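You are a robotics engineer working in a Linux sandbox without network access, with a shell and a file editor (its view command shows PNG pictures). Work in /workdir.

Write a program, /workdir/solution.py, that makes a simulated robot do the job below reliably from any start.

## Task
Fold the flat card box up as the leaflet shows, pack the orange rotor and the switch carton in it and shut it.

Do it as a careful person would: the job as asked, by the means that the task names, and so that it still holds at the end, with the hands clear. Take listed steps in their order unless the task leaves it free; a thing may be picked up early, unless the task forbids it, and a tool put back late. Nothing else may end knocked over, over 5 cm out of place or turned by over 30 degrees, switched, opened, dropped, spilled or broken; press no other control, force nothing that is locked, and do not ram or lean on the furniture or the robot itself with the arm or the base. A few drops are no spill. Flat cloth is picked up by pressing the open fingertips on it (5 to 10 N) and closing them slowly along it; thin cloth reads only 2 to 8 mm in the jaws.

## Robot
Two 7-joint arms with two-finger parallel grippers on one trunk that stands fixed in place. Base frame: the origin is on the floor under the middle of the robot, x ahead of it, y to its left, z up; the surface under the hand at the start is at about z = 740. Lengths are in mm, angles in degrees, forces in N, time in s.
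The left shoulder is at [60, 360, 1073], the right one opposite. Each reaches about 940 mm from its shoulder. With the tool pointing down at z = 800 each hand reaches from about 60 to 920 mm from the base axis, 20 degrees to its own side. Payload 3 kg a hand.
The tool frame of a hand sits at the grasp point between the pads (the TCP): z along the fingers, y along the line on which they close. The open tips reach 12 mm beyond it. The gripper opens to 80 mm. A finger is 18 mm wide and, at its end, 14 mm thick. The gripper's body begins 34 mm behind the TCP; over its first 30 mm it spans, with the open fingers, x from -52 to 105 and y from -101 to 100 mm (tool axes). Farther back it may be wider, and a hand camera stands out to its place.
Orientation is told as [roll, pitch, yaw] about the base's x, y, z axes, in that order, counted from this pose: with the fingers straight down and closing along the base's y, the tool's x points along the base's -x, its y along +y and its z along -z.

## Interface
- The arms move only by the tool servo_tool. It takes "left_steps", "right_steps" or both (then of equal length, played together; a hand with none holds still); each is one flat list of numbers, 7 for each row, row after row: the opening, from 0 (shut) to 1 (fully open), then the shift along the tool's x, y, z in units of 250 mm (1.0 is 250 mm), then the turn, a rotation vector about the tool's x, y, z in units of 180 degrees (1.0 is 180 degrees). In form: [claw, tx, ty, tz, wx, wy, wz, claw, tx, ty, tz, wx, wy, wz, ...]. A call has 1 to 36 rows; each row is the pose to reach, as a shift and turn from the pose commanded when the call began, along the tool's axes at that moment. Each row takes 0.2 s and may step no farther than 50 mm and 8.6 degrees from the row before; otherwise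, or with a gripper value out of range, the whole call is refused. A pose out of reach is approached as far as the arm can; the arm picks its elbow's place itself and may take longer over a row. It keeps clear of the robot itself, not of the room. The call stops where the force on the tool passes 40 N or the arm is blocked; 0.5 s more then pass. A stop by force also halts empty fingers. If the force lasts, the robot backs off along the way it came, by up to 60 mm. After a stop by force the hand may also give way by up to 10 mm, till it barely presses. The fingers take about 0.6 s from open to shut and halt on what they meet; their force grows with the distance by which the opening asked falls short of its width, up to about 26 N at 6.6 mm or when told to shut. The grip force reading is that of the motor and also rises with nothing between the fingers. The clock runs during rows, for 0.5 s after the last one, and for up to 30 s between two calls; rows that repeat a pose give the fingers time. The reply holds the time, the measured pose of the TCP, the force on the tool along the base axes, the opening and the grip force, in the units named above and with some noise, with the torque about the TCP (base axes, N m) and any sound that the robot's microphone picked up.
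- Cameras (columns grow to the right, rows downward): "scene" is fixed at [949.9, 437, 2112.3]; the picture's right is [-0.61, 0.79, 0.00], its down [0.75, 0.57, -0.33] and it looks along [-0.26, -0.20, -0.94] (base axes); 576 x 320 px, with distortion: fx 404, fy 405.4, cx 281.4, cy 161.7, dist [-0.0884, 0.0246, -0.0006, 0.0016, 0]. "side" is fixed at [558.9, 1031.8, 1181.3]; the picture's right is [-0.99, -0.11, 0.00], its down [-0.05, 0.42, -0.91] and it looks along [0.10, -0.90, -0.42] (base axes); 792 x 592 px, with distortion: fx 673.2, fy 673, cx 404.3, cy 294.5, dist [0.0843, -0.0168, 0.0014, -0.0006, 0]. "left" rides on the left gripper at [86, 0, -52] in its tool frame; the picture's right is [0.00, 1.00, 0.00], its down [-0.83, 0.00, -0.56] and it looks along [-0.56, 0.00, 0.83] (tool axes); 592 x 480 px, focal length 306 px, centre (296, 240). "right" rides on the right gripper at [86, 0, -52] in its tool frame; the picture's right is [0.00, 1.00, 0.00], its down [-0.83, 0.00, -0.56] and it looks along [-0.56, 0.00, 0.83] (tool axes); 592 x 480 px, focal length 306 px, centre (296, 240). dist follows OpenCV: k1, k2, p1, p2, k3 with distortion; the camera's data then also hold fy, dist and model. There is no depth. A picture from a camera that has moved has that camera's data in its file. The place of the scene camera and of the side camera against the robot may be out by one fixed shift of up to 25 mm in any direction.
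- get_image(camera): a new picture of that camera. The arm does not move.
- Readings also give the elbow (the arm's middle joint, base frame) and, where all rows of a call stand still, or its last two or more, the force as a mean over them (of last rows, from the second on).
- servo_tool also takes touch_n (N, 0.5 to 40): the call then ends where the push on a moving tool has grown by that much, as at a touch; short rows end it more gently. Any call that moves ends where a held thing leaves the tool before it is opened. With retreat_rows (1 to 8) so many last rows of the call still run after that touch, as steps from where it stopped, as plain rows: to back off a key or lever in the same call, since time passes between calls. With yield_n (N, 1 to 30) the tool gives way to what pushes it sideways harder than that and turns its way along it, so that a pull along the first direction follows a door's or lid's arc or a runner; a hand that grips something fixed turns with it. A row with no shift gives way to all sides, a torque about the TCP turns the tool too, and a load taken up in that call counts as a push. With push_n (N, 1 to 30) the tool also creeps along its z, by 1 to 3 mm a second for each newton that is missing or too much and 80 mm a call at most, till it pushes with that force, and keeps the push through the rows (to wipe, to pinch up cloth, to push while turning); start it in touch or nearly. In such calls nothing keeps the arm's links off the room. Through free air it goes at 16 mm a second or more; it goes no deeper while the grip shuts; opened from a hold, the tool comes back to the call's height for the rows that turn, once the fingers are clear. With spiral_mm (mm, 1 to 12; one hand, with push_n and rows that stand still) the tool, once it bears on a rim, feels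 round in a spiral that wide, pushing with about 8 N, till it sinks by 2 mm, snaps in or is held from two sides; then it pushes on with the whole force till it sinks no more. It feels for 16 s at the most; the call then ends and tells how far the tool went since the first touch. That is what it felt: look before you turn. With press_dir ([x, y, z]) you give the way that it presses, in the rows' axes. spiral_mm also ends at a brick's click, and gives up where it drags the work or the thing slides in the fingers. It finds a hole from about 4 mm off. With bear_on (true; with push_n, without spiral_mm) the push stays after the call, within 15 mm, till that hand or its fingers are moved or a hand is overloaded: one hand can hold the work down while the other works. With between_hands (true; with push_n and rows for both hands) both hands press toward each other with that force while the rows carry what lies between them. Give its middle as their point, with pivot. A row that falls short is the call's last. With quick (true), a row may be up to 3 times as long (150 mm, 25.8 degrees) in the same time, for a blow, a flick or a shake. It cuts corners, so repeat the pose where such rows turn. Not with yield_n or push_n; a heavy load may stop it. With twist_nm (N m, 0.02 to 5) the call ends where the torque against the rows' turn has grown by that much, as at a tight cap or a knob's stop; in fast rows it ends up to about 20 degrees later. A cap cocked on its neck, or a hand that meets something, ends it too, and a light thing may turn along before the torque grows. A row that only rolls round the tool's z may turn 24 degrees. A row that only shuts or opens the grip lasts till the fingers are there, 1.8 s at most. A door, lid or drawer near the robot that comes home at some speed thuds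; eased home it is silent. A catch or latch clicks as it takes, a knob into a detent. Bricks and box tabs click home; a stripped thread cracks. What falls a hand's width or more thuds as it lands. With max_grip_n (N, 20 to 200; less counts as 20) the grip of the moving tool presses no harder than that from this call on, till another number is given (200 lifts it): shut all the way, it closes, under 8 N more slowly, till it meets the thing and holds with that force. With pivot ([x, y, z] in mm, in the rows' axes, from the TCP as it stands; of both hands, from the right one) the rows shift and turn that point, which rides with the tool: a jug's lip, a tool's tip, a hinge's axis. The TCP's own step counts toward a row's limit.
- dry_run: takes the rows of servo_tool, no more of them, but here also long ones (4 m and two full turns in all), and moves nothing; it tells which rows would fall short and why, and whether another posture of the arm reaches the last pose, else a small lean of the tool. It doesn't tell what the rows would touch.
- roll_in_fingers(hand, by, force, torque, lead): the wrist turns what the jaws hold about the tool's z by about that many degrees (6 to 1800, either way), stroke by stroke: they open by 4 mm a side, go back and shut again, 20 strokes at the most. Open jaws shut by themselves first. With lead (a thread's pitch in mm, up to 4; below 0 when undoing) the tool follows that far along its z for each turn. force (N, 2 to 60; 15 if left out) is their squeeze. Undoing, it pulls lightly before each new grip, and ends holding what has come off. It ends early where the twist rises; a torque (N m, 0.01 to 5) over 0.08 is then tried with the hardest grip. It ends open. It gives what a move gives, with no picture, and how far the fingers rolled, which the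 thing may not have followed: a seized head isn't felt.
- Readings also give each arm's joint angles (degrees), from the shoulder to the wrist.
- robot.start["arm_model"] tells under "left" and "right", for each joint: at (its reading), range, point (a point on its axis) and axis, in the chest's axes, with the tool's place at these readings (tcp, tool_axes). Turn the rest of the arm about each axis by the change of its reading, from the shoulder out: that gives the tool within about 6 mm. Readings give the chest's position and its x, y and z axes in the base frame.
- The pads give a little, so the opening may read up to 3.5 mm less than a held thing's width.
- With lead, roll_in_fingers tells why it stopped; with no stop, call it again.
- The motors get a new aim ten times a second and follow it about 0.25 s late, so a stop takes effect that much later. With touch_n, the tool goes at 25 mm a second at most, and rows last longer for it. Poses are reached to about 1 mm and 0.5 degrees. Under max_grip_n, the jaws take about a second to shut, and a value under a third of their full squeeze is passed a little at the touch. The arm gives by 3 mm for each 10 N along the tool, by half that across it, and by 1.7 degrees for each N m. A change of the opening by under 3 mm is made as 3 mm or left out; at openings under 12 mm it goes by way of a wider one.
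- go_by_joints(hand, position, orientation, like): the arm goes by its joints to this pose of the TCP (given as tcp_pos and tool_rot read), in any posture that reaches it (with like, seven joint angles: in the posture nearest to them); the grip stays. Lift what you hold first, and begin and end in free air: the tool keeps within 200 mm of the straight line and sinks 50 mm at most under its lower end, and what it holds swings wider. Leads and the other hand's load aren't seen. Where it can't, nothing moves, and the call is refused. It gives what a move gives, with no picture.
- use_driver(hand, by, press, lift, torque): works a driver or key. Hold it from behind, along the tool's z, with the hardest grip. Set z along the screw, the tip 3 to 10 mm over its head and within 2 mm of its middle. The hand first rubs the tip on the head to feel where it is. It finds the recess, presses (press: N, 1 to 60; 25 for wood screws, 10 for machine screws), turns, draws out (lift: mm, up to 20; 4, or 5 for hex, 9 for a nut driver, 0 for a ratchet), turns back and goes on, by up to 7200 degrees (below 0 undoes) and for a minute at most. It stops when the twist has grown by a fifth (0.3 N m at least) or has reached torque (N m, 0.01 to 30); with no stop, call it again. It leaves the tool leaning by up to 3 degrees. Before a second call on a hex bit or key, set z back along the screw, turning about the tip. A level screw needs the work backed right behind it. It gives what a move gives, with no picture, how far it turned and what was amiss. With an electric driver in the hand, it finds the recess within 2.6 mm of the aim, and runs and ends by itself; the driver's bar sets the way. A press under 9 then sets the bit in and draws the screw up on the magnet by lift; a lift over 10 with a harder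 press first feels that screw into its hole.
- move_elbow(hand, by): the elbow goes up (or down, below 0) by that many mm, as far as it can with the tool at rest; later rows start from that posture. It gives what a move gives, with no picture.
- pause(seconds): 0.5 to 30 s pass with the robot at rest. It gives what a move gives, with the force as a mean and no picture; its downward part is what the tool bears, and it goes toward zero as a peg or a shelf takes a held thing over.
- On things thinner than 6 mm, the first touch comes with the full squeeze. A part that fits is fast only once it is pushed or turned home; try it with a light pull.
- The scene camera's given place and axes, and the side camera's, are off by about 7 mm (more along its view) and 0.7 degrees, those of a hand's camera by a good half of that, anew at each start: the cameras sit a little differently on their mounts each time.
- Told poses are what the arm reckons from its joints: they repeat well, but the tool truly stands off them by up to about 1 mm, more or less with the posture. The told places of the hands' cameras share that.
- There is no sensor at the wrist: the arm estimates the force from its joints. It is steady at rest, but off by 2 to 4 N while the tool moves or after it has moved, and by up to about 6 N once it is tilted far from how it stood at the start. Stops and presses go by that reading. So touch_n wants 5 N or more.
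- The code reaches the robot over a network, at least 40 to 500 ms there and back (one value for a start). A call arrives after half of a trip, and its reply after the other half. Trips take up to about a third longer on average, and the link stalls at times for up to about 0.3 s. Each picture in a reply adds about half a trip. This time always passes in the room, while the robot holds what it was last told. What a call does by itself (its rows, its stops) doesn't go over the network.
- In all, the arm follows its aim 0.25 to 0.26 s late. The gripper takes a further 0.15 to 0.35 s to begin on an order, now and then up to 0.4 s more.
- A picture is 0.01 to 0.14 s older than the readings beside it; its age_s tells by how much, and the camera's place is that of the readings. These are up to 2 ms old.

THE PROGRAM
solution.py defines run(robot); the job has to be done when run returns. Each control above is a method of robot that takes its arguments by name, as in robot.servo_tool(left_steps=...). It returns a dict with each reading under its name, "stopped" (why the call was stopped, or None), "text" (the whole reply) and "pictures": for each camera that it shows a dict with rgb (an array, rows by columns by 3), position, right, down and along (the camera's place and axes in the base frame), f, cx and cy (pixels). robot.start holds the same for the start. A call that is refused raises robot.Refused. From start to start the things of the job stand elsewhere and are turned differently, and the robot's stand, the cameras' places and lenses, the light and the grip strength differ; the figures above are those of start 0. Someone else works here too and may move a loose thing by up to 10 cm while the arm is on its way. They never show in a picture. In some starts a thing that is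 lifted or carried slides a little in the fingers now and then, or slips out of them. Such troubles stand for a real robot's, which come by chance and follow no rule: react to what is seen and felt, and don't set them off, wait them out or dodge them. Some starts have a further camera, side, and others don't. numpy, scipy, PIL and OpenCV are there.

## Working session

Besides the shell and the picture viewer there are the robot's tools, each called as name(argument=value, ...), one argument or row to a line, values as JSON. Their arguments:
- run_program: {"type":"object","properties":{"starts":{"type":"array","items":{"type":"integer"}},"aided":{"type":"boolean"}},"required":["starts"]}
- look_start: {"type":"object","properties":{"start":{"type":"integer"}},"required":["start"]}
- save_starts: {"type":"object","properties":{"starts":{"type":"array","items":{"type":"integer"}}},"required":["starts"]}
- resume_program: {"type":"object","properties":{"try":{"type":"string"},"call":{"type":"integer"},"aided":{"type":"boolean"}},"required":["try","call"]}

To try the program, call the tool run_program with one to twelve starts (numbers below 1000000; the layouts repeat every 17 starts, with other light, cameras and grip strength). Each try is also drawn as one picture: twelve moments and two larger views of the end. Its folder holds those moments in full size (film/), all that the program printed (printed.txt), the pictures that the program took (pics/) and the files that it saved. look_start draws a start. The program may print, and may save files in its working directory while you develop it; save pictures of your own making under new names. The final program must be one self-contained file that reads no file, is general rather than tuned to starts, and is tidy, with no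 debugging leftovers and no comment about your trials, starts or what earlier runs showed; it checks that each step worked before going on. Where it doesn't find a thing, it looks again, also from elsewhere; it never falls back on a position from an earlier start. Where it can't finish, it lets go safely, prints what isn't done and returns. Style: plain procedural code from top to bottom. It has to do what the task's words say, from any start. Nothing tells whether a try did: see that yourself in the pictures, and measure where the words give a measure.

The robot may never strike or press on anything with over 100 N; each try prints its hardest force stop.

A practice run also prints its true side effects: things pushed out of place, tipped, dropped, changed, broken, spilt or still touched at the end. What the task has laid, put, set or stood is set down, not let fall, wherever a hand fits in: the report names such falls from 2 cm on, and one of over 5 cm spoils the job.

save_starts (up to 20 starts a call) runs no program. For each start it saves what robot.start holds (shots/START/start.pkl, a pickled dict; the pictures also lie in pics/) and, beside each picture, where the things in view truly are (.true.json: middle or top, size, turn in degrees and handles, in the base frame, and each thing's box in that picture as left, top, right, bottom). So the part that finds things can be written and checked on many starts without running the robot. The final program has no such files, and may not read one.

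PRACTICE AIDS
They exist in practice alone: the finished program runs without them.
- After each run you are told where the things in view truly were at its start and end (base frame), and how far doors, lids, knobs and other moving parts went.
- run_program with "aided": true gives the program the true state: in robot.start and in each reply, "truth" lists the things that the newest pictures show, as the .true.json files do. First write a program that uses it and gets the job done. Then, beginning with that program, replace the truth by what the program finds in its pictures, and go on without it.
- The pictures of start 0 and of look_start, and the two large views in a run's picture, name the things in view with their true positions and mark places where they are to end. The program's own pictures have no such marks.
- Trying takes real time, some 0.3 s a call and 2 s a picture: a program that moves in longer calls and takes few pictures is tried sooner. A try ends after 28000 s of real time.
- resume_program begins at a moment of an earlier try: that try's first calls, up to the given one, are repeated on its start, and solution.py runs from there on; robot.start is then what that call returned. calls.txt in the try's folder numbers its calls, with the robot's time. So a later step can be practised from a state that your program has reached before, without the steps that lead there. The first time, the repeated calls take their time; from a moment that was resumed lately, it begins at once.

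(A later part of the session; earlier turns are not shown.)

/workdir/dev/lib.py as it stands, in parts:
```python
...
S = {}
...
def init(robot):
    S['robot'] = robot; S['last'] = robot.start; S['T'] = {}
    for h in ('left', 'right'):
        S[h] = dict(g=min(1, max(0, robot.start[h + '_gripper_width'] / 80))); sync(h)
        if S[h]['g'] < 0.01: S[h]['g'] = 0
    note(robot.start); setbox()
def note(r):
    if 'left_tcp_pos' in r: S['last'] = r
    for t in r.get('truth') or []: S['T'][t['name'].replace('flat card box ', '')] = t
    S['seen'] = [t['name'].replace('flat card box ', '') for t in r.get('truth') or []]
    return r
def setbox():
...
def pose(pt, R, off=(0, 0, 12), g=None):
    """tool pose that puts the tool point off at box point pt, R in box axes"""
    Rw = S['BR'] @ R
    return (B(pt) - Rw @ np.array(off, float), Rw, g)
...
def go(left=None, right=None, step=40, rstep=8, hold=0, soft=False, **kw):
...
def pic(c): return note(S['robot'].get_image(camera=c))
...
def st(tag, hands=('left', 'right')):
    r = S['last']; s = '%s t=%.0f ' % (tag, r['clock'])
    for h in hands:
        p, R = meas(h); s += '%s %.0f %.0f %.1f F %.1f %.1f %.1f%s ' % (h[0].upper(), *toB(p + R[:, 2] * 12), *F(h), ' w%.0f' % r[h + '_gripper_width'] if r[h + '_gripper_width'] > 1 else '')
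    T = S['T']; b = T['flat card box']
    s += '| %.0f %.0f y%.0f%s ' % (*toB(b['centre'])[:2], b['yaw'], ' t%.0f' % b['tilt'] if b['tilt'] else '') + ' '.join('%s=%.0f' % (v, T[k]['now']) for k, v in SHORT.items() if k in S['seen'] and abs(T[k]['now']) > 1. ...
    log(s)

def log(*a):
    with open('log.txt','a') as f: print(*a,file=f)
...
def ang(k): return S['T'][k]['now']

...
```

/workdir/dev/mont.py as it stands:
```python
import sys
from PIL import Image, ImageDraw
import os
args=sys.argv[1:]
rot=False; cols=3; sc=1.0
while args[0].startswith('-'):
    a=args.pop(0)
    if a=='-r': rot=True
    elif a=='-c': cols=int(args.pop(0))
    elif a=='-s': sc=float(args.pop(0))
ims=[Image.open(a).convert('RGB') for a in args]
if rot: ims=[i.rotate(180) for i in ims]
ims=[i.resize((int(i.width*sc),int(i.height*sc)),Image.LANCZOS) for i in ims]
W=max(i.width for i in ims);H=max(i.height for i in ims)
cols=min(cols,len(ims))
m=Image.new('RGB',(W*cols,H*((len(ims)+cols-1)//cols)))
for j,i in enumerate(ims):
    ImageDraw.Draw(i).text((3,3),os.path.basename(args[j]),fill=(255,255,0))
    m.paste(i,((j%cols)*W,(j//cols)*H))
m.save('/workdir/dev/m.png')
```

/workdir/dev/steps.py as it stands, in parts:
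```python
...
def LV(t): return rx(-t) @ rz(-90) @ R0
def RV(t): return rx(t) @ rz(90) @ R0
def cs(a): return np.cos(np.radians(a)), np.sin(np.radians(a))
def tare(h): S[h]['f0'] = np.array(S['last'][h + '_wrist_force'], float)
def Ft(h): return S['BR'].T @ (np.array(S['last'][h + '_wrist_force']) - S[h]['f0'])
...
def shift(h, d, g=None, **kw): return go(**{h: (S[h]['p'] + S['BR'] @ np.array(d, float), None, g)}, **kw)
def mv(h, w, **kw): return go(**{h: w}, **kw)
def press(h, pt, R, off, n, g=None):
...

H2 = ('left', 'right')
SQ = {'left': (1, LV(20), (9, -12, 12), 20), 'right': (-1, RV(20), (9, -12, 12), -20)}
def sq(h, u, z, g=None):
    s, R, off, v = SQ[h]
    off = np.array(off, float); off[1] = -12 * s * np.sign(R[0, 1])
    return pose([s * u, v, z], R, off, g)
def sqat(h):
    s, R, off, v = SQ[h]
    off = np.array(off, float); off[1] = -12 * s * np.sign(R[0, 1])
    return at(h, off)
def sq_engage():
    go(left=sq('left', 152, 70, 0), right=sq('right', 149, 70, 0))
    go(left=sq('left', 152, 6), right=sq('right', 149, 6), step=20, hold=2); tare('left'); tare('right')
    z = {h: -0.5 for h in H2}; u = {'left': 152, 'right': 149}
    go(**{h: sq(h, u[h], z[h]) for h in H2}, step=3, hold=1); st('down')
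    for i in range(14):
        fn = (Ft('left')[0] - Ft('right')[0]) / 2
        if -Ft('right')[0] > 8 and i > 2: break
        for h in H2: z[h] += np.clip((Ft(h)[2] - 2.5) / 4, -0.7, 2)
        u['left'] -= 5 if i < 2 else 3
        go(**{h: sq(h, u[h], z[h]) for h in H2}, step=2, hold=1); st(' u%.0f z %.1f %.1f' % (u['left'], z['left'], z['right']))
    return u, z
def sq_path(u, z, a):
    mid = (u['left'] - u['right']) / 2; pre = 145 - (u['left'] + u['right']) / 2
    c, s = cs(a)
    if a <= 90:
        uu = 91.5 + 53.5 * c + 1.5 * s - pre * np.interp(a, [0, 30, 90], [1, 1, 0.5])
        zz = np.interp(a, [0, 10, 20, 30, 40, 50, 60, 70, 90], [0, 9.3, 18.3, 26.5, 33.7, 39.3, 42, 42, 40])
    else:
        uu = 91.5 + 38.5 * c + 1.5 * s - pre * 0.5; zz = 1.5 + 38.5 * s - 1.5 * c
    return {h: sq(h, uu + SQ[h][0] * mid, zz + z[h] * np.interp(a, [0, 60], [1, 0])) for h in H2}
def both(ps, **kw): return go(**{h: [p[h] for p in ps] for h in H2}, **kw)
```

```bash
cd /workdir; dev/mk <<'E'
def run(robot):
    init(robot)
    try:
        R = LV(0); off = (0, 0, 12)
        mv('left', pose([-30, 60, 80], R, off, 1))
        press('left', [-30, 60, 3], R, off, 18); st('d0', ['left'])
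        for i in range(3):
            shift('left', [-15, 0, 0], step=5, hold=1); st('d', ['left'])
        for i in range(2):
            shift('left', [-25, 0, 0], step=5, hold=1, push_n=10); st('dp', ['left'])
        shift('left', [0, 0, 70]); setbox(); log(S['Bp'])
        u, z = sq_engage()
        P = lambda a: sq_path(u, z, a)
        for aa in ([2,4,7,10],[14,18,22,26,30],[35,40,45],[50,55,60],[65,70,75],[80,85,90],[95,100,105],[110,115,120]):
            both([P(a) for a in aa], hold=1); st('a%d' % aa[-1])
        pic('side')
        for aa in ([110,100,95],[90,85,80,75]):
            both([P(a) for a in aa], hold=1); st('a%d' % aa[-1])
        for aa in ([85,95,105,115,120,125],[130],[135],[140]):
            both([P(a) for a in aa], hold=1); st('a%d' % aa[-1])
        for aa in ([130,120,110,100,90,80],):
            both([P(a) for a in aa], hold=1); st('a%d' % aa[-1])
        pic('side')
    except Halt as e: log('halt', e)
E
```

```text
(no output)
```

run_program(
  starts=[1],
  aided=true,
)

```text
start 1: the program ran to its end; ended at 67 s after 36 calls; force stops 0; side effects: none; picture: runs/015_start1/film.png
truly, at the start (base frame, mm): flat card box middle [599.0, 76.0, 741.0], turned 0.0 degrees; orange rotor middle [602.0, -228.0, 749.0], turned -91.0 degrees; flat card box inside top [599.0, 77.0, 743.0], turned 0.0 degrees; switch carton middle [424.0, -190.0, 749.0], turned -151.0 degrees; flat card box left side middle [481.0, 76.0, 741.0], turned to 0.0 degrees (shut 90.0, open 0.0); flat card box inner wall middle [598.0, -97.0, 741.0], turned to -0.0 degrees (shut 90.0, open 0.0); flat card box left back ear middle [482.0, 189.0, 741.0], turned to 0.0 degrees (shut 90.0, open 0.0); flat card box back wall middle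 [600.0, 189.0, 741.0], turned to -0.0 degrees (shut 90.0, open 0.0); flat card box wall top middle [599.0, -68.0, 741.0], turned to -0.0 degrees (shut 90.0, open 0.0); flat card box left front ear middle [481.0, -36.0, 741.0], turned to -0.0 degrees (shut 90.0, open 0.0); flat card box front wall middle [599.0, -38.0, 741.0], turned to -0.0 degrees (shut 90.0, open 0.0); flat card box left lid wing middle [493.0, 301.0, 741.0], turned to 0.0 degrees (shut 90.0, open 0.0); flat card box right side middle [717.0, 75.0, 741.0], turned to 0.0 degrees (shut 90.0, open 0.0); flat card box lid middle [600.0, 297.0, 741.0], turned to 0.0 degrees (shut 90.0, open 0.0); flat card box right back ear middle [718.0, 188.0, 741.0], turned to 0.0 degrees (shut 90.0, open 0.0); flat card box right front ear middle [717.0, -38.0, 741.0], turned to -0.0 degrees (shut 90.0, open 0.0)
truly, at the end (base frame, mm): flat card box middle [537.0, 79.0, 742.0], turned 1.0 degrees; orange rotor middle [602.0, -228.0, 749.0], turned -91.0 degrees; flat card box inside top [537.0, 81.0, 743.0], turned 1.0 degrees; switch carton middle [424.0, -190.0, 749.0], turned -151.0 degrees; flat card box right side middle [655.0, 81.0, 742.0], turned to 1.5 degrees (shut 90.0, open 0.0); flat card box left side middle [419.0, 77.0, 742.0], turned to -0.1 degrees (shut 90.0, open 0.0); flat card box left front ear middle [421.0, -35.0, 742.0], turned to 0.8 degrees (shut 90.0, open 0.0); flat card box right back ear middle [653.0, 193.0, 742.0], turned to -0.0 degrees (shut 90.0, open 0.0); flat card box right front ear middle [657.0, -32.0, 742.0], turned to 0.1 degrees (shut 90.0, open 0.0); flat card box left back ear middle [417.0, 190.0, 742.0], turned to 0.2 degrees (shut 90.0, open 0.0); flat card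 box back wall middle [535.0, 192.0, 742.0], turned to -0.2 degrees (shut 90.0, open 0.0); flat card box front wall middle [539.0, -34.0, 742.0], turned to 0.3 degrees (shut 90.0, open 0.0); flat card box wall top middle [539.0, -64.0, 742.0], turned to 0.3 degrees (shut 90.0, open 0.0); flat card box inner wall middle [539.0, -94.0, 742.0], turned to 0.3 degrees (shut 90.0, open 0.0); flat card box right lid wing middle [641.0, 305.0, 742.0], turned to 0.2 degrees (shut 90.0, open 0.0); flat card box lid middle [534.0, 300.0, 742.0], turned to 0.2 degrees (shut 90.0, open 0.0)
truly, parts that move: flat card box left side turns from 90 (shut) to 0 (open) degrees: 0 at the start, -0.1 to 0 on the way, -0.1 at the end; flat card box inner wall turns from 90 (shut) to 0 (open) degrees: -0 at the start, -0 to 0.3 on the way, 0.3 at the end; flat card box left back ear turns from 90 (shut) to 0 (open) degrees: 0 at the start, 0 to 0.2 on the way, 0.2 at the end; flat card box back wall turns from 90 (shut) to 0 (open) degrees: -0 at the start, -1.2 to -0 on the way, -0.2 at the end; flat card box wall top turns from 90 (shut) to 0 (open) degrees: -0 at the start, -0 to 0.3 on the way, 0.3 at the end; flat card box left front ear turns from 90 (shut) to 0 (open) degrees: -0 at the start, -0 to 0.8 on the way, 0.8 at the end; flat card box front wall turns from 90 (shut) to 0 (open) degrees: -0 at the start, -0 to 0.3 on the way, 0.3 at the end; flat card box left lid wing turns from 90 (shut) to 0 (open) degrees: 0 at the start, 0 to 0 on the way, 0 at the end
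```

```bash
/workdir/dev/L
```

```text
/workdir/runs/015_start1
d0 t=10 L -31 60 3.5 F -2.8 4.6 15.4 w80 | -0 -1 y0 
d t=12 L -42 59 3.4 F 7.3 2.0 13.7 w80 | -8 -1 y0 
d t=14 L -57 59 3.5 F 6.0 3.9 13.9 w80 | -18 -1 y0 
d t=16 L -73 60 3.5 F 5.0 2.9 14.6 w79 | -29 -1 y0 
dp t=18 L -98 59 3.6 F 2.5 1.6 11.3 w80 | -46 -2 y0 
dp t=20 L -124 59 3.6 F 4.1 1.1 9.4 w80 | -65 -2 y0 
[533.6 74.6 740. ]
down t=29 L 162 12 3.7 F -6.1 4.4 13.1 R -162 -12 3.1 F -0.1 -0.9 1.5 | 0 0 y0 
 u147 z 1.5 -0.8 t=31 L 159 12 3.6 F 5.0 1.5 6.5 R -162 -12 3.1 F -0.7 -0.9 1.8 | 0 0 y0 
 u142 z 2.4 -1.1 t=32 L 154 12 3.9 F 5.8 1.8 4.4 R -162 -12 3.1 F -0.6 -0.9 1.6 | -4 0 y0 
 u139 z 2.8 -1.4 t=34 L 152 13 3.7 F 8.7 3.7 2.1 R -162 -12 3.1 F -4.2 -1.6 3.5 | -5 1 y0 
 u136 z 2.6 -1.3 t=36 L 151 13 3.9 F 12.3 2.7 2.1 R -164 -12 3.3 F -6.4 -1.8 4.2 | -7 1 y0 
 u133 z 2.4 -1.0 t=37 L 149 15 3.8 F 14.9 3.0 1.3 R -165 -12 3.3 F -8.8 -2.0 5.2 | -9 1 y0 
a10 t=39 L 147 14 11.4 F 13.0 5.2 0.7 R -166 -12 9.4 F -11.0 -2.3 0.0 | -10 1 y0 
a30 t=42 L 135 12 26.2 F -0.4 1.9 0.5 R -154 -11 29.4 F 1.3 -1.8 -0.7 | 3 4 y1 Rs=2
a45 t=43 L 128 12 35.4 F 0.1 2.1 2.5 R -147 -12 39.5 F 1.4 -0.2 0.0 | 3 4 y1 Rs=2
a60 t=45 L 118 13 40.3 F -0.3 3.5 0.0 R -137 -12 45.4 F 1.3 -1.1 0.2 | 3 4 y1 Rs=2
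a75 t=47 L 106 12 39.6 F 0.8 1.4 -0.3 R -125 -11 45.0 F 1.4 -0.3 0.3 | 3 4 y1 Rs=2
a90 t=49 L 92 12 38.2 F 0.0 2.9 -0.4 R -111 -11 42.8 F 1.6 -0.6 0.6 | 3 4 y1 Rs=2
a105 t=50 L 83 12 37.5 F 0.8 1.9 0.1 R -101 -11 42.1 F 1.5 -0.8 0.3 | 3 4 y1 Rs=2
a120 t=52 L 73 13 33.9 F 0.4 3.3 0.3 R -91 -11 39.0 F 1.6 -0.9 -0.1 | 3 4 y1 Rs=2
a95 t=55 L 89 12 37.9 F -0.6 2.9 1.1 R -108 -12 43.2 F 0.9 -0.5 0.0 | 3 4 y1 Rs=2
a75 t=57 L 106 12 39.5 F -0.2 2.5 0.9 R -124 -12 44.7 F 1.9 0.6 0.9 | 3 4 y1 Rs=2
a125 t=59 L 70 12 32.0 F -0.2 2.3 -0.8 R -89 -11 37.2 F 2.0 -1.4 0.6 | 3 4 y1 Rs=2
a130 t=60 L 68 12 30.3 F 0.5 2.7 1.2 R -86 -11 35.1 F 1.8 -0.9 0.9 | 3 4 y1 Rs=2
a135 t=62 L 65 12 28.0 F 1.3 2.5 0.7 R -84 -11 33.0 F 1.8 -0.9 0.3 | 3 4 y1 Rs=2
a140 t=63 L 63 12 26.0 F 0.8 0.8 0.6 R -81 -12 30.8 F 2.2 -1.0 0.0 | 3 4 y1 Rs=2
a80 t=66 L 101 12 39.8 F -0.5 3.4 -0.1 R -120 -12 45.1 F 2.2 0.3 1.1 | 3 4 y1 Rs=2
```

```bash
cd /workdir; ls runs/015_start1/film runs/015_start1/pics; cat runs/015_start1/calls.txt | cut -c1-80 | sed -n 14,26p; python3 dev/mont.py -c 3 -s 0.6 $(ls runs/015_start1/film/* | sed -n 6,8p)
```

```text
runs/015_start1/film:
00_0s.png
01_5s.png
02_12s.png
03_18s.png
04_25s.png
05_31s.png
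06_43s.png
07_49s.png
08_55s.png
09_60s.png
10_66s.png
11_67s.png

runs/015_start1/pics:
000_left.json
000_left.png
000_right.json
000_right.png
000_scene.json
000_scene.png
000_side.json
000_side.png
036_side.json
036_side.png
047_side.json
047_side.png
14 29.0 s servo_tool
15 30.7 s servo_tool
16 32.5 s servo_tool
17 34.1 s servo_tool
18 35.7 s servo_tool
19 37.2 s servo_tool
20 39.3 s servo_tool
21 41.6 s servo_tool
22 43.4 s servo_tool
23 45.1 s servo_tool
24 46.9 s servo_tool
25 48.6 s servo_tool
26 50.4 s servo_tool
```

View /workdir/dev/m.png

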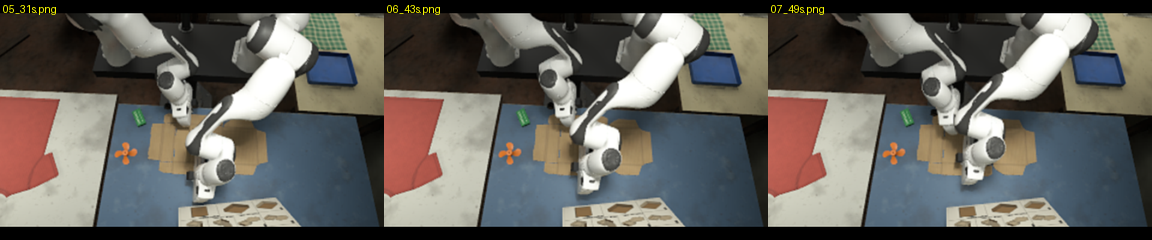

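```bash
cd /workdir; sed -n 8,13p runs/015_start1/calls.txt; dev/mk <<'E'
def run(robot):
    init(robot)
    try:
        go(left=pose([5, 45, 60], LV(20), (9, 0, 12), 1), right=sq('right', 149, 70, 0))
        press('left', [5, 45, 3], LV(20), (9, 0, 12), 26); st('hold')
        setbox()
        mv('right', sq('right', 148, 6), step=20, hold=2); tare('right')
        mv('right', sq('right', 148, -1), step=3, hold=1)
        mv('right', sq('right', 135, -1), step=1.5, hold=1); st('eng')
        def P(a):
            c, s = cs(a)
            if a <= 90:
                uu = 91.5 + 53.5 * c + 1.5 * s - 10 * np.interp(a, [0, 30, 90], [1, 1, 0.5])
                zz = np.interp(a, [0, 10, 20, 30, 40, 50, 60, 70, 90], [-1, 8.3, 17.3, 25.5, 32.7, 38.3, 42, 42, 40])
            else:
                uu = 91.5 + 38.5 * c + 1.5 * s - 5; zz = 1.5 + 38.5 * s - 1.5 * c
            return sq('right', uu, zz)
        for aa in ([2,4,7,10],[14,18,22,26,30],[35,40,45],[50,55,60]):
            mv('right', [P(a) for a in aa], hold=1); st('a%d' % aa[-1])
        shift('right', [-30, 0, 3], step=5); st('rel')
        shift('left', [0, 0, 30]); mv('left', pose([0, 150, 40], LV(20), (9, 0, 12), 1))
        press('left', [0, 150, 3], LV(20), (9, 0, 12), 26); st('hold')
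        setbox()
        mv('right', sq('right', 155, 16)); mv('right', sq('right', 128, 16), step=4, hold=1); st('touch')
        def Q(a, r=38.5, pre=4):
            c, s = cs(a); return sq('right', 91.5 + r * c + 1.5 * s - pre, 1.5 + r * s - 1.5 * c)
        lo = 30
        for top in (60, 75, 90, 105, 120, 135, 150):
            mv('right', [Q(a) for a in range(lo, top + 1, 5)], hold=2); st('a%d' % top)
            lo = max(25, top - 70)
            mv('right', [Q(a) for a in range(top, lo - 1, -5)], hold=2); st('   back')
            lo += 5
        pic('side')
    except Halt as e: log('halt', e)
E
```

```text
8 15.7 s servo_tool
9 17.8 s servo_tool
10 20.0 s servo_tool
11 21.4 s servo_tool
12 25.1 s servo_tool
13 27.2 s servo_tool
```

resume_program(
  try="015_start1",
  call=11,
  aided=true,
)

```text
start 1: the program ran to its end; ended at 122 s after 36 calls; force stops 0; side effects: spares lid is still touched; spares left side is still touched; picture: runs/016_start1/film.png
truly, at the start (base frame, mm): flat card box middle [599.0, 76.0, 741.0], turned 0.0 degrees; orange rotor middle [602.0, -228.0, 749.0], turned -91.0 degrees; flat card box inside top [599.0, 77.0, 743.0], turned 0.0 degrees; switch carton middle [424.0, -190.0, 749.0], turned -151.0 degrees; flat card box left side middle [481.0, 76.0, 741.0], turned to 0.0 degrees (shut 90.0, open 0.0); flat card box inner wall middle [598.0, -97.0, 741.0], turned to -0.0 degrees (shut 90.0, open 0.0); flat card box left back ear middle [482.0, 189.0, 741.0], turned to 0.0 degrees (shut 90.0, open 0.0); flat card box back wall middle [600.0, 189.0, 741.0], turned to -0.0 degrees (shut 90.0, open 0.0); flat card box wall top middle [599.0, -68.0, 741.0], turned to -0.0 degrees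 (shut 90.0, open 0.0); flat card box left front ear middle [481.0, -36.0, 741.0], turned to -0.0 degrees (shut 90.0, open 0.0); flat card box front wall middle [599.0, -38.0, 741.0], turned to -0.0 degrees (shut 90.0, open 0.0); flat card box left lid wing middle [493.0, 301.0, 741.0], turned to 0.0 degrees (shut 90.0, open 0.0); flat card box right side middle [717.0, 75.0, 741.0], turned to 0.0 degrees (shut 90.0, open 0.0); flat card box lid middle [600.0, 297.0, 741.0], turned to 0.0 degrees (shut 90.0, open 0.0); flat card box right back ear middle [718.0, 188.0, 741.0], turned to 0.0 degrees (shut 90.0, open 0.0); flat card box right front ear middle [717.0, -38.0, 741.0], turned to -0.0 degrees (shut 90.0, open 0.0)
truly, at the end (base frame, mm): flat card box middle [546.0, 79.0, 742.0], turned 3.0 degrees; orange rotor middle [602.0, -228.0, 749.0], turned -91.0 degrees; flat card box inside top [546.0, 81.0, 743.0], turned 3.0 degrees; switch carton middle [424.0, -190.0, 749.0], turned -151.0 degrees; flat card box back wall middle [541.0, 192.0, 741.0], turned to -0.0 degrees (shut 90.0, open 0.0); flat card box left side middle [450.0, 74.0, 768.0], turned to 77.9 degrees (shut 90.0, open 0.0); flat card box lid middle [536.0, 300.0, 741.0], turned to 0.0 degrees (shut 90.0, open 0.0); flat card box left back ear middle [443.0, 187.0, 767.0], turned to -1.3 degrees (shut 90.0, open 0.0); flat card box left front ear middle [455.0, -38.0, 767.0], turned to -1.2 degrees (shut 90.0, open 0.0); flat card box right back ear middle [659.0, 197.0, 742.0], turned to 0.2 degrees (shut 90.0, open 0.0); flat card box left lid wing middle [428.0, 298.0, 742.0], turned to 0.1 degrees (shut 90.0, open 0.0); flat card box right lid wing middle [643.0, 309.0, 742.0],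 turned to 0.1 degrees (shut 90.0, open 0.0); flat card box front wall middle [552.0, -34.0, 742.0], turned to 0.0 degrees (shut 90.0, open 0.0); flat card box lid flap middle [530.0, 403.0, 742.0], turned to 0.0 degrees (shut 90.0, open 0.0); flat card box wall top middle [554.0, -64.0, 742.0], turned to 0.0 degrees (shut 90.0, open 0.0); flat card box right side middle [665.0, 85.0, 742.0], turned to 0.0 degrees (shut 90.0, open 0.0)
truly, parts that move: flat card box left side turns from 90 (shut) to 0 (open) degrees: 0 at the start, 0 to 138 on the way, 77.9 at the end; flat card box inner wall turns from 90 (shut) to 0 (open) degrees: -0 at the start, -0 to -0 on the way, -0 at the end; flat card box left back ear turns from 90 (shut) to 0 (open) degrees: 0 at the start, -4.6 to 0.2 on the way, -1.3 at the end; flat card box back wall turns from 90 (shut) to 0 (open) degrees: -0 at the start, -0.6 to -0 on the way, -0 at the end; flat card box wall top turns from 90 (shut) to 0 (open) degrees: -0 at the start, -0 to -0 on the way, 0 at the end; flat card box left front ear turns from 90 (shut) to 0 (open) degrees: -0 at the start, -3.5 to -0 on the way, -1.2 at the end; flat card box front wall turns from 90 (shut) to 0 (open) degrees: -0 at the start, -0 to 0.2 on the way, 0 at the end; flat card box left lid wing turns from 90 (shut) to 0 (open) degrees: 0 at the start, 0 to 0.1 on the way, 0.1 at the end
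```

```bash
/workdir/dev/L
```

```text
/workdir/runs/016_start1
hold t=32 L 4 37 6.1 F -4.1 3.0 25.7 w80 R -162 -12 73.5 F 0.9 -0.6 0.0 | 0 0 y0 
eng t=39 L 6 37 6.4 F 2.1 3.1 23.0 w80 R -155 -13 3.4 F -15.3 -4.0 7.0 | 2 0 y0 
a10 t=41 L 7 38 6.2 F 3.3 3.8 23.0 w80 R -153 -13 9.8 F -8.9 -2.6 -1.4 | 3 0 y1 Ls=7
a30 t=43 L 7 38 6.2 F 4.0 3.6 22.8 w80 R -147 -13 27.4 F -8.4 -1.4 0.0 | 4 0 y1 Ls=28
a45 t=45 L 7 38 6.2 F 4.4 3.5 22.4 w80 R -138 -13 38.5 F -9.5 -2.8 3.0 | 4 0 y1 Ls=42
a60 t=47 L 7 38 6.2 F 4.7 3.6 22.4 w80 R -128 -12 47.4 F -8.4 -4.0 7.9 | 4 0 y1 Ls=58
rel t=49 L 7 38 6.2 F 4.1 3.6 22.9 w80 R -155 -12 48.6 F 1.9 -1.2 1.2 | 4 0 y1 Ls=27
hold t=59 L -1 142 6.0 F -4.2 0.5 24.0 w80 R -155 -12 48.6 F 1.4 -1.1 -0.2 | 3 1 y1 Ls=27
touch t=63 L 1 142 5.9 F 1.9 2.8 22.2 w80 R -145 -12 20.5 F -8.2 -4.8 4.1 | 5 1 y2 Ls=28
a60 t=66 L 2 143 6.1 F 3.1 3.8 21.4 w80 R -122 -12 39.6 F -7.2 -4.5 7.8 | 9 3 y3 Ls=58
 back t=69 L 2 143 6.1 F 3.1 3.7 21.3 w80 R -138 -12 21.2 F -8.7 -6.3 7.3 | 10 3 y3 Ls=32
a75 t=72 L 2 143 6.1 F 2.9 3.6 21.6 w80 R -113 -11 43.2 F -4.4 -2.8 5.5 | 10 3 y3 Ls=70
 back t=76 L 2 143 6.1 F 3.0 3.6 21.4 w80 R -138 -12 21.4 F -7.5 -3.3 6.2 | 10 3 y3 Ls=34
a90 t=80 L 2 143 6.1 F 2.5 3.5 21.7 w80 R -102 -11 44.6 F -2.5 0.3 3.1 | 10 3 y3 Ls=83
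 back t=84 L 2 143 6.1 F 2.7 3.5 21.5 w80 R -137 -12 21.0 F -4.6 -1.6 5.0 | 10 3 y3 Ls=36
a105 t=89 L 2 143 6.1 F 2.5 3.4 21.8 w80 R -92 -11 43.6 F -3.1 0.6 2.1 | 10 3 y3 Ls=96
 back t=93 L 2 143 6.1 F 2.2 3.5 22.0 w80 R -132 -11 26.4 F 0.5 -0.9 -0.2 | 10 3 y3 Ls=48
a120 t=98 L 2 143 6.1 F 2.5 3.2 21.9 w80 R -81 -11 41.0 F -1.8 1.6 4.9 | 10 3 y3 Ls=111
 back t=102 L 1 143 6.1 F 2.2 3.3 22.0 w80 R -125 -12 33.6 F 1.6 -0.4 0.6 | 10 3 y3 Ls=58
a135 t=107 L 1 143 6.1 F 2.3 3.2 22.0 w80 R -73 -11 35.8 F 1.0 1.4 5.4 | 10 3 y3 Ls=126
 back t=112 L 1 143 6.1 F 2.1 3.2 22.0 w80 R -117 -12 39.3 F 0.9 -1.4 1.0 | 10 3 y3 Ls=67
a150 t=116 L 1 143 6.1 F 2.5 3.1 21.9 w80 R -67 -11 29.8 F -1.3 1.6 9.1 | 10 3 y3 Ls=138 LF=-4 LB=-5
 back t=121 L 1 143 6.1 F 2.1 3.4 22.1 w80 R -108 -12 42.7 F 1.2 0.3 0.3 | 9 3 y3 Ls=78
```

```bash
cd /workdir; tail -3 runs/016_start1/calls.txt; dev/mk <<'E'
def run(robot):
    init(robot)
    try:
        S['left']['p'] = S['left']['p'] + np.array([0,0,0.]); st('start')
        def Q(a, r=38.5, pre=3):
            c, s = cs(a); return sq('right', 91.5 + r * c + 1.5 * s - pre, 1.5 + r * s - 1.5 * c)
        def cyc(top, wait):
            mv('right', [Q(a) for a in range(70, top + 1, 5)], hold=2); st('a%d' % top)
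            if wait: note(robot.pause(seconds=wait)); st('  w')
            mv('right', [Q(a) for a in range(top, 59, -5)], hold=2); st('   back')
        cyc(125, 30)
        cyc(135, 0)
        cyc(135, 30)
        cyc(145, 0)
        cyc(145, 30)
        cyc(155, 0)
        cyc(165, 0)
        note(robot.pause(seconds=30)); pic('scene'); st('  w')
    except Halt as e: log('halt', e)
E
```

```text
45 116.2 s servo_tool
46 120.6 s servo_tool
47 121.1 s get_image
```

resume_program(
  try="016_start1",
  call=47,
  aided=true,
)

```text
start 1: the program ran to its end; ended at 312 s after 19 calls; force stops 0; side effects: spares lid is still touched; picture: runs/017_start1/film.png
truly, at the start (base frame, mm): flat card box middle [599.0, 76.0, 741.0], turned 0.0 degrees; orange rotor middle [602.0, -228.0, 749.0], turned -91.0 degrees; flat card box inside top [599.0, 77.0, 743.0], turned 0.0 degrees; switch carton middle [424.0, -190.0, 749.0], turned -151.0 degrees; flat card box left side middle [481.0, 76.0, 741.0], turned to 0.0 degrees (shut 90.0, open 0.0); flat card box inner wall middle [598.0, -97.0, 741.0], turned to -0.0 degrees (shut 90.0, open 0.0); flat card box left back ear middle [482.0, 189.0, 741.0], turned to 0.0 degrees (shut 90.0, open 0.0); flat card box back wall middle [600.0, 189.0, 741.0], turned to -0.0 degrees (shut 90.0, open 0.0); flat card box wall top middle [599.0, -68.0, 741.0], turned to -0.0 degrees (shut 90.0, open 0.0); flat card box left front ear middle [481.0, -36.0, 741.0], turned to -0.0 degrees (shut 90.0, open 0.0); flat card box front wall middle [599.0, -38.0, 741.0], turned to -0.0 degrees (shut 90.0, open 0.0); flat card box left lid wing middle [493.0, 301.0, 741.0], turned to 0.0 degrees (shut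 90.0, open 0.0); flat card box right side middle [717.0, 75.0, 741.0], turned to 0.0 degrees (shut 90.0, open 0.0); flat card box lid middle [600.0, 297.0, 741.0], turned to 0.0 degrees (shut 90.0, open 0.0); flat card box right back ear middle [718.0, 188.0, 741.0], turned to 0.0 degrees (shut 90.0, open 0.0); flat card box right front ear middle [717.0, -38.0, 741.0], turned to -0.0 degrees (shut 90.0, open 0.0)
truly, at the end (base frame, mm): flat card box middle [550.0, 80.0, 742.0], turned 4.0 degrees; orange rotor middle [602.0, -228.0, 749.0], turned -91.0 degrees; flat card box inside top [550.0, 81.0, 743.0], turned 4.0 degrees; switch carton middle [424.0, -190.0, 749.0], turned -151.0 degrees; flat card box back wall middle [542.0, 193.0, 741.0], turned to -0.0 degrees (shut 90.0, open 0.0); flat card box left side middle [457.0, 73.0, 768.0], turned to 86.4 degrees (shut 90.0, open 0.0); flat card box lid middle [534.0, 301.0, 741.0], turned to 0.0 degrees (shut 90.0, open 0.0); flat card box left back ear middle [445.0, 185.0, 768.0], turned to -8.4 degrees (shut 90.0, open 0.0); flat card box left front ear middle [460.0, -39.0, 768.0], turned to -8.3 degrees (shut 90.0, open 0.0); flat card box right back ear middle [660.0, 200.0, 742.0], turned to 0.5 degrees (shut 90.0, open 0.0); flat card box left lid wing middle [427.0, 296.0, 742.0], turned to 0.1 degrees (shut 90.0, open 0.0); flat card box right lid wing middle [642.0, 311.0, 742.0], turned to 0.1 degrees (shut 90.0, open 0.0); flat card box front wall middle [558.0, -33.0, 742.0], turned to 0.1 degrees (shut 90.0, open 0.0); flat card box lid flap middle [527.0, 404.0, 742.0], turned to 0.0 degrees (shut 90.0, open 0.0); flat card box wall top middle [560.0, -63.0, 742.0], turned to 0.0 degrees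 (shut 90.0, open 0.0); flat card box right side middle [668.0, 88.0, 742.0], turned to 0.0 degrees (shut 90.0, open 0.0)
truly, parts that move: flat card box left side turns from 90 (shut) to 0 (open) degrees: 0 at the start, 0 to 145.5 on the way, 86.4 at the end; flat card box inner wall turns from 90 (shut) to 0 (open) degrees: -0 at the start, -0 to -0 on the way, -0 at the end; flat card box left back ear turns from 90 (shut) to 0 (open) degrees: 0 at the start, -17.7 to 0.2 on the way, -8.4 at the end; flat card box back wall turns from 90 (shut) to 0 (open) degrees: -0 at the start, -0.6 to 0.1 on the way, -0 at the end; flat card box wall top turns from 90 (shut) to 0 (open) degrees: -0 at the start, -0 to -0 on the way, 0 at the end; flat card box left front ear turns from 90 (shut) to 0 (open) degrees: -0 at the start, -17.5 to -0 on the way, -8.3 at the end; flat card box front wall turns from 90 (shut) to 0 (open) degrees: -0 at the start, -0 to 0.2 on the way, 0.1 at the end; flat card box left lid wing turns from 90 (shut) to 0 (open) degrees: 0 at the start, 0 to 0.1 on the way, 0.1 at the end
```

```bash
/workdir/dev/L
```

```text
/workdir/runs/017_start1
start t=121 L -3 140 5.9 F 2.3 3.2 22.0 w80 R -118 -10 43.0 F 1.2 0.1 0.3 | -0 0 y3 Ls=78
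a125 t=125 L -3 140 5.9 F 2.4 3.1 21.8 w80 R -80 -11 36.5 F -0.1 -0.5 0.1 | -0 0 y3 Ls=129
 w t=156 L -3 140 5.9 F 2.2 3.1 22.0 w80 R -80 -11 36.6 F 0.1 -0.4 0.2 | 1 0 y3 Ls=129
 back t=160 L -3 140 5.9 F 2.3 3.1 22.0 w80 R -121 -11 38.2 F -0.3 -1.4 2.2 | 1 0 y3 Ls=74
a135 t=164 L -3 140 5.9 F 2.4 3.1 21.8 w80 R -76 -11 32.2 F -6.2 -2.3 0.9 | 1 0 y3 Ls=136 LF=-2 LB=-3
 back t=169 L -3 140 5.9 F 2.2 3.0 22.0 w80 R -121 -11 38.1 F 2.0 0.6 3.3 | 1 0 y3 Ls=74
a135 t=173 L -3 140 5.9 F 2.3 3.1 21.9 w80 R -77 -11 32.7 F -3.4 -0.3 -0.1 | 1 0 y3 Ls=136 LF=-2 LB=-3
 w t=204 L -3 140 5.9 F 2.4 3.0 21.9 w80 R -76 -11 32.9 F -2.4 -0.2 0.2 | 1 0 y3 Ls=136 LF=-2 LB=-3
 back t=209 L -3 140 5.9 F 2.1 2.8 22.1 w80 R -121 -11 37.0 F 1.6 -0.5 0.9 | 1 0 y3 Ls=80
a145 t=213 L -3 140 5.9 F 2.8 3.1 21.7 w80 R -73 -11 29.6 F -8.0 -3.1 4.6 | 1 0 y3 Ls=140 LF=-7 LB=-7
 back t=218 L -3 140 5.9 F 2.2 3.0 22.1 w80 R -121 -11 37.0 F 1.2 -0.8 0.7 | 1 0 y3 Ls=82
a145 t=223 L -3 140 5.9 F 3.0 3.2 21.5 w80 R -73 -11 29.3 F -7.1 -3.5 6.3 | 2 0 y3 Ls=140 LF=-7 LB=-8
 w t=254 L -3 140 5.9 F 2.7 3.0 21.6 w80 R -72 -11 29.0 F -4.9 -2.7 5.0 | 2 0 y3 Ls=142 LF=-13 LB=-13
 back t=259 L -3 140 5.9 F 2.1 3.0 21.9 w80 R -121 -11 36.5 F 1.8 -0.9 1.4 | 2 0 y3 Ls=85
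a155 t=264 L -3 140 5.9 F 3.4 2.9 21.1 w80 R -69 -11 26.7 F -10.0 -3.9 12.4 | 3 0 y4 Ls=143 LF=-11 LB=-12
 back t=269 L -3 140 5.9 F 2.4 3.0 21.9 w80 R -120 -12 36.5 F 1.7 -0.8 0.2 | 3 0 y4 Ls=85 LF=-4 LB=-4
a165 t=274 L -3 141 5.9 F 4.3 2.7 20.5 w80 R -67 -10 23.4 F -11.5 -3.4 19.5 | 4 1 y4 Ls=146 LF=-18 LB=-18
 back t=280 L -3 140 5.9 F 3.0 2.5 21.5 w80 R -122 -11 36.8 F 0.7 -1.3 0.7 | 4 1 y4 Ls=86 LF=-8 LB=-8
 w t=311 L -3 140 5.9 F 2.6 2.5 21.7 w80 R -122 -11 36.8 F 0.8 -1.4 0.7 | 4 1 y4 Ls=86 LF=-8 LB=-8
```

```bash
cd /workdir; python3 - <<'E'
s=open('dev/steps.py').read()
s=s[:s.index('H2 = (')]
s+='''
H2 = ('left', 'right')
OTHER = {'left': 'right', 'right': 'left'}
SG = {'left': 1, 'right': -1}
def VC(h, t): return LV(t) if h == 'left' else RV(t)
def toward(R, d, y): return y * np.sign(R[:, 1] @ d)
def both(ps, **kw): return go(**{h: [p[h] for p in ps] for h in H2}, **kw)
def hold(h, u, v, n=26, z=60):
    R = VC(h, 20)
    mv(h, pose([u, v, z], R, (9, 0, 12), 1))
    press(h, [u, v, 3], R, (9, 0, 12), n); st('hold', [h])
def rise(h, z=100):
    p = S[h]['p'].copy(); p[2] = 740 + z; mv(h, (p, None, None))
def side_pose(h, u, z, v=20, g=None):
    R = VC(h, 20); s = SG[h]
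    return pose([s * u, s * v, z], R, (9, toward(R, -s * U, 12), 12), g)
def lift_side(h):
    s = SG[h]; o = OTHER[h]
    go(**{o: pose([-s * 10, -s * 45, 90], VC(o, 20), (9, 0, 12), 1), h: side_pose(h, 149, 90, g=0)})
    hold(o, -s * 10, -s * 45); setbox()
    mv(h, side_pose(h, 148, 6), step=20, hold=2); tare(h)
    u, z = 148, 1
    mv(h, side_pose(h, u, z), step=3, hold=1)
    for i in range(12):
        f = Ft(h)
        if s * f[0] > 9 and i > 2: break
        z = max(-1.5, z + np.clip((f[2] - 2.5) / 4, -0.7, 2)); u -= 3
        mv(h, side_pose(h, u, z), step=1.5, hold=1)
    st('eng u%.0f z%.1f' % (u, z)); pre = 145 - u
    def P(a):
        c, sn = cs(a)
        return side_pose(h, 91.5 + 53.5 * c + 1.5 * sn - pre * np.interp(a, [0, 30, 70], [1, 1, 0.6]), z + 53.5 * sn - np.interp(a, [30, 70], [0, 3]))
    mv(h, [P(a) for a in (2, 4, 7, 10, 14, 18, 22, 26, 30, 35, 40, 45, 50, 55, 60, 65)], hold=1); st('a65')
    shift(h, [s * 35, 0, 3], step=6); st('rel', [h])
    rise(o); rise(h)
def squeeze_sides(top=136):
    setbox()
    def Q(a, r=43):
        c, s = cs(a)
        if a <= 90: u, z = 91.5 + 53.5 * c + 1.5 * s, 1.5 + 53.5 * s - 1.5 * c - (53.5 - r)
        else: u, z = 91.5 + r * c + 1.5 * s, 1.5 + r * s - 1.5 * c
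        return {h: side_pose(h, u - np.interp(a, [30, 60], [0, 2]), z, g=0) for h in H2}
    go(**{h: side_pose(h, 152, 90, g=0) for h in H2})
    go(**{h: side_pose(h, 152, 17) for h in H2}, step=25)
    go(**{h: side_pose(h, 140, 17) for h in H2}, step=4); st('q0')
    for aa in (range(35, 61, 5), range(65, 91, 5), range(95, 121, 5), range(124, top + 1, 4)):
        both([Q(a) for a in aa], hold=1); st('q%d' % aa[-1])
    note(S['robot'].pause(seconds=3))
    both([Q(a) for a in range(top - 6, 89, -8)])
    go(**{h: side_pose(h, 125, 46) for h in H2}, step=8); st('qrel')
    go(**{h: side_pose(h, 125, 110) for h in H2})
def fold_ear(h, s, top=150):
    e = SG[h]; R = VC(h, 0); z = 34
    k = ('L' if s < 0 else 'R')
    sig = ang(('left' if s < 0 else 'right') + ' side')
    u0 = 91.5 + 44 * cs(sig)[0]
    offA = (0, toward(R, -s * U, 47), 12)
    def A(b, uh, rho=42):
        c, sn = cs(b); return pose([s * (uh - rho * sn), e * (83 + rho * c), z], R, offA, 1)
    p = A(-30, u0); mv(h, (p[0] + 50 * Z, p[1], 1)); mv(h, p, step=25)
    for bb in (range(-20, 31, 10), range(40, 71, 10), range(80, 111, 10)):
        mv(h, [A(b, np.interp(b, [-20, 30, 110], [u0, u0 - 5, u0 - 3])) for b in bb], hold=1); st(' b%d' % bb[-1])
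    for w in (50, 36, 26, 18):
        mv(h, pose([s * (93 - w / 2), e * (83 - 30), z], R, g=w / 80), step=5, hold=3); st(' w%d' % w)
    mv(h, pose([s * (93 - 15), e * (83 - 30), z], R, g=1), hold=3)
    mv(h, [A(b, u0) for b in (100, 80, 60, 45)], hold=1); st(' out')
    rise(h, 100)
'''
open('dev/steps.py','w').write(s)
E
dev/mk <<'E'
def run(robot):
    init(robot)
    try:
        lift_side('right'); setbox(); lift_side('left'); squeeze_sides(); setbox()
        go(left=pose([0, 165, 110], LV(20), g=1), right=pose([0, -130, 110], RV(0), g=1))
        hold('left', 0, 165); setbox()
        fold_ear('right', -1); setbox(); fold_ear('right', 1)
        pic('side')
    except Halt as e: log('halt', e)
E
```

```text
(no output)
```

resume_program(
  try="015_start1",
  call=11,
  aided=true,
)

```text
start 1: the program ran to its end; ended at 169 s after 74 calls; force stops 0; side effects: spares lid is still touched; picture: runs/018_start1/film.png
truly, at the start (base frame, mm): flat card box middle [599.0, 76.0, 741.0], turned 0.0 degrees; orange rotor middle [602.0, -228.0, 749.0], turned -91.0 degrees; flat card box inside top [599.0, 77.0, 743.0], turned 0.0 degrees; switch carton middle [424.0, -190.0, 749.0], turned -151.0 degrees; flat card box left side middle [481.0, 76.0, 741.0], turned to 0.0 degrees (shut 90.0, open 0.0); flat card box inner wall middle [598.0, -97.0, 741.0], turned to -0.0 degrees (shut 90.0, open 0.0); flat card box left back ear middle [482.0, 189.0, 741.0], turned to 0.0 degrees (shut 90.0, open 0.0); flat card box back wall middle [600.0, 189.0, 741.0], turned to -0.0 degrees (shut 90.0, open 0.0); flat card box wall top middle [599.0, -68.0, 741.0], turned to -0.0 degrees (shut 90.0, open 0.0); flat card box left front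 ear middle [481.0, -36.0, 741.0], turned to -0.0 degrees (shut 90.0, open 0.0); flat card box front wall middle [599.0, -38.0, 741.0], turned to -0.0 degrees (shut 90.0, open 0.0); flat card box left lid wing middle [493.0, 301.0, 741.0], turned to 0.0 degrees (shut 90.0, open 0.0); flat card box right side middle [717.0, 75.0, 741.0], turned to 0.0 degrees (shut 90.0, open 0.0); flat card box lid middle [600.0, 297.0, 741.0], turned to 0.0 degrees (shut 90.0, open 0.0); flat card box right back ear middle [718.0, 188.0, 741.0], turned to 0.0 degrees (shut 90.0, open 0.0); flat card box right front ear middle [717.0, -38.0, 741.0], turned to -0.0 degrees (shut 90.0, open 0.0)
truly, at the end (base frame, mm): flat card box middle [543.0, 86.0, 742.0], turned 4.0 degrees; orange rotor middle [602.0, -228.0, 749.0], turned -91.0 degrees; flat card box inside top [543.0, 88.0, 743.0], turned 4.0 degrees; switch carton middle [424.0, -190.0, 749.0], turned -151.0 degrees; flat card box back wall middle [536.0, 199.0, 741.0], turned to -0.0 degrees (shut 90.0, open 0.0); flat card box lid middle [529.0, 307.0, 741.0], turned to 0.0 degrees (shut 90.0, open 0.0); flat card box right front ear middle [625.0, -8.0, 774.0], turned to 56.0 degrees (shut 90.0, open 0.0); flat card box left back ear middle [437.0, 192.0, 767.0], turned to -1.1 degrees (shut 90.0, open 0.0); flat card box right back ear middle [635.0, 205.0, 767.0], turned to -0.5 degrees (shut 90.0, open 0.0); flat card box left lid wing middle [421.0, 304.0, 742.0], turned to 0.2 degrees (shut 90.0, open 0.0); flat card box right lid wing middle [636.0, 317.0, 742.0], turned to 0.1 degrees (shut 90.0, open 0.0); flat card box right side middle [642.0, 92.0, 767.0], turned to 72.5 degrees (shut 90.0, open 0.0); flat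 card box front wall middle [550.0, -27.0, 742.0], turned to -0.0 degrees (shut 90.0, open 0.0); flat card box wall top middle [552.0, -57.0, 742.0], turned to 0.5 degrees (shut 90.0, open 0.0); flat card box inner wall middle [554.0, -86.0, 742.0], turned to 1.0 degrees (shut 90.0, open 0.0); flat card box lid flap middle [523.0, 410.0, 742.0], turned to 0.0 degrees (shut 90.0, open 0.0)
truly, parts that move: flat card box left side turns from 90 (shut) to 0 (open) degrees: 0 at the start, 0 to 137.3 on the way, 75.3 at the end; flat card box inner wall turns from 90 (shut) to 0 (open) degrees: -0 at the start, -0 to 2.4 on the way, 1 at the end; flat card box left back ear turns from 90 (shut) to 0 (open) degrees: 0 at the start, -4 to 0.2 on the way, -1.1 at the end; flat card box back wall turns from 90 (shut) to 0 (open) degrees: -0 at the start, -0.1 to 2.1 on the way, -0 at the end; flat card box wall top turns from 90 (shut) to 0 (open) degrees: -0 at the start, -0 to 5.9 on the way, 0.5 at the end; flat card box left front ear turns from 90 (shut) to 0 (open) degrees: -0 at the start, -3.9 to 163.7 on the way, 89.8 at the end; flat card box front wall turns from 90 (shut) to 0 (open) degrees: -0 at the start, -10.8 to 0.1 on the way, -0 at the end; flat card box left lid wing turns from 90 (shut) to 0 (open) degrees: 0 at the start, 0 to 0.2 on the way, 0.2 at the end
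```

```bash
/workdir/dev/L
```

```text
/workdir/runs/018_start1
hold t=33 L 9 37 6.0 F -3.8 3.1 24.0 w80 | 0 0 y0 
eng u136 z-0.3 t=44 L 12 37 6.3 F 2.7 2.2 21.8 w80 R -154 -11 3.9 F -8.8 -2.7 5.1 | 3 0 y0 
a65 t=48 L 12 37 6.3 F 3.7 2.2 21.8 w80 R -125 -11 50.3 F -5.3 -3.2 3.8 | 3 0 y1 Ls=63
rel t=50 R -157 -11 52.5 F 2.1 -0.7 0.1 | 4 0 y1 Ls=29
hold t=65 R -11 -37 5.8 F -3.5 -3.8 23.2 w80 | 0 0 y0 Ls=29
eng u139 z-1.0 t=74 L 156 13 4.5 F 12.9 4.0 1.7 R -12 -36 5.8 F -4.2 -3.3 23.6 w80 | -1 0 y1 Ls=29
a65 t=78 L 126 13 51.3 F 5.9 5.8 3.8 R -12 -36 6.0 F -4.0 -3.3 23.4 w80 | -1 0 y1 Ls=29 Rs=64
rel t=81 L 158 11 50.8 F -0.7 2.3 1.0 | -1 0 y1 Ls=29 Rs=30
q0 t=89 L 152 11 20.0 F 0.6 1.8 -0.3 R -153 -12 20.4 F 0.1 -1.9 0.6 | -0 -0 y1 Ls=29 Rs=30
q60 t=91 L 130 11 40.7 F 5.4 1.8 0.9 R -132 -12 40.4 F -3.2 -1.6 0.4 | 1 -0 y1 Ls=59 Rs=63
q90 t=94 L 104 12 47.4 F 4.6 2.5 -0.6 R -105 -12 48.3 F -3.1 -0.2 -0.6 | 1 -0 y1 Ls=91 Rs=93
q120 t=96 L 82 12 43.0 F 4.7 3.9 0.9 R -83 -12 42.5 F -4.2 -0.8 0.4 | -2 -0 y1 Ls=124 Rs=120
q136 t=98 L 73 12 36.0 F 5.0 4.4 -0.1 R -74 -12 36.5 F -4.2 -1.5 2.6 | -2 -0 y2 Ls=136 Rs=134 LF=-2 LB=-2
qrel t=106 L 137 11 48.3 F -0.3 2.3 0.5 R -137 -12 48.9 F 1.9 -0.2 0.0 | -2 -0 y2 Ls=79 Rs=77
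hold t=119 L -0 156 6.1 F -6.4 0.6 24.8 w80 | 1 -0 y2 
 b30 t=124 L 0 156 6.0 F -4.3 1.2 23.6 w80 R -122 -120 34.8 F -2.4 -1.8 0.9 w80 | 1 1 y2 t1 Ls=98 LF=31 fw=-3 wt=2
 b70 t=126 L 3 162 6.1 F 1.3 12.5 19.1 w80 R -103 -107 36.2 F -2.4 -24.1 10.1 w80 | 9 9 y4 t3 Ls=105 LF=39 fw=-11 wt=6 iw=2 bw=2
 b110 t=128 L 2 161 6.0 F 1.6 12.5 21.7 w80 R -105 -69 34.7 F 1.5 -0.7 -0.4 w80 | 10 12 y4 Ls=79 LF=127
 w50 t=132 L 2 161 6.0 F 1.6 11.7 21.7 w80 R -69 -53 34.4 F 0.4 0.2 -1.2 w50 | 10 12 y4 Ls=76 LF=126
 w36 t=134 L 2 160 6.0 F 1.7 11.5 21.8 w80 R -75 -53 34.3 F 1.4 0 0.5 w36 | 10 12 y4 Ls=76 LF=137
 w26 t=136 L 2 160 6.0 F 1.6 11.5 21.7 w80 R -81 -52 34.8 F 1.5 -0.6 0.7 w26 | 10 12 y4 Ls=76 LF=150
 w18 t=137 L 2 160 6.0 F 1.7 11.3 21.7 w80 R -85 -53 34.0 F 1.1 0 -0.7 w16 | 10 12 y4 Ls=77 LF=164
 out t=142 L 2 160 6.1 F 1.5 10.4 21.5 w80 R -118 -113 34.2 F 1.8 0.9 -0.7 w80 | 10 11 y4 Ls=75 LF=90
 b30 t=149 L -4 149 6.3 F 1.5 8.9 21.8 w80 R 122 -119 34.8 F 2.2 0.0 0.0 w80 | -1 -0 y4 Rs=93 RF=40
 b70 t=151 L -4 148 6.3 F 1.6 8.5 21.8 w80 R 104 -97 34.2 F 2.3 -2.4 0.1 w80 | -1 -1 y4 Rs=92 RF=85
 b110 t=153 L -4 148 6.3 F 1.6 8.5 21.6 w80 R 105 -69 34.0 F 0.8 -0.2 0.7 w80 | -1 -1 y4 Rs=78 RF=130
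 w50 t=157 L -4 148 6.3 F 1.4 8.6 21.7 w80 R 68 -53 34.8 F 1.6 -0.5 -0.8 w50 | -1 -1 y4 Rs=88 LF=90 RF=128
 w36 t=159 L -4 148 6.3 F 1.5 8.4 21.8 w80 R 74 -53 34.2 F 2.3 0.5 0.3 w35 | -1 -1 y4 Rs=89 LF=90 RF=141
 w26 t=160 L -4 148 6.3 F 1.5 8.4 21.6 w80 R 79 -53 34.7 F 1.0 -0.2 -0.5 w25 | -1 -1 y4 Rs=89 LF=90 RF=151
 w18 t=163 L -4 148 6.3 F 1.5 8.3 21.8 w80 R 83 -53 34.4 F 2.9 0 -1.1 w15 | -1 -1 y4 Rs=90 LF=90 RF=163
 out t=167 L -4 148 6.3 F 1.5 8.3 21.6 w80 R 117 -113 34.2 F 1.2 1.0 0.4 w80 | -1 -1 y4 Rs=74 RF=26
```

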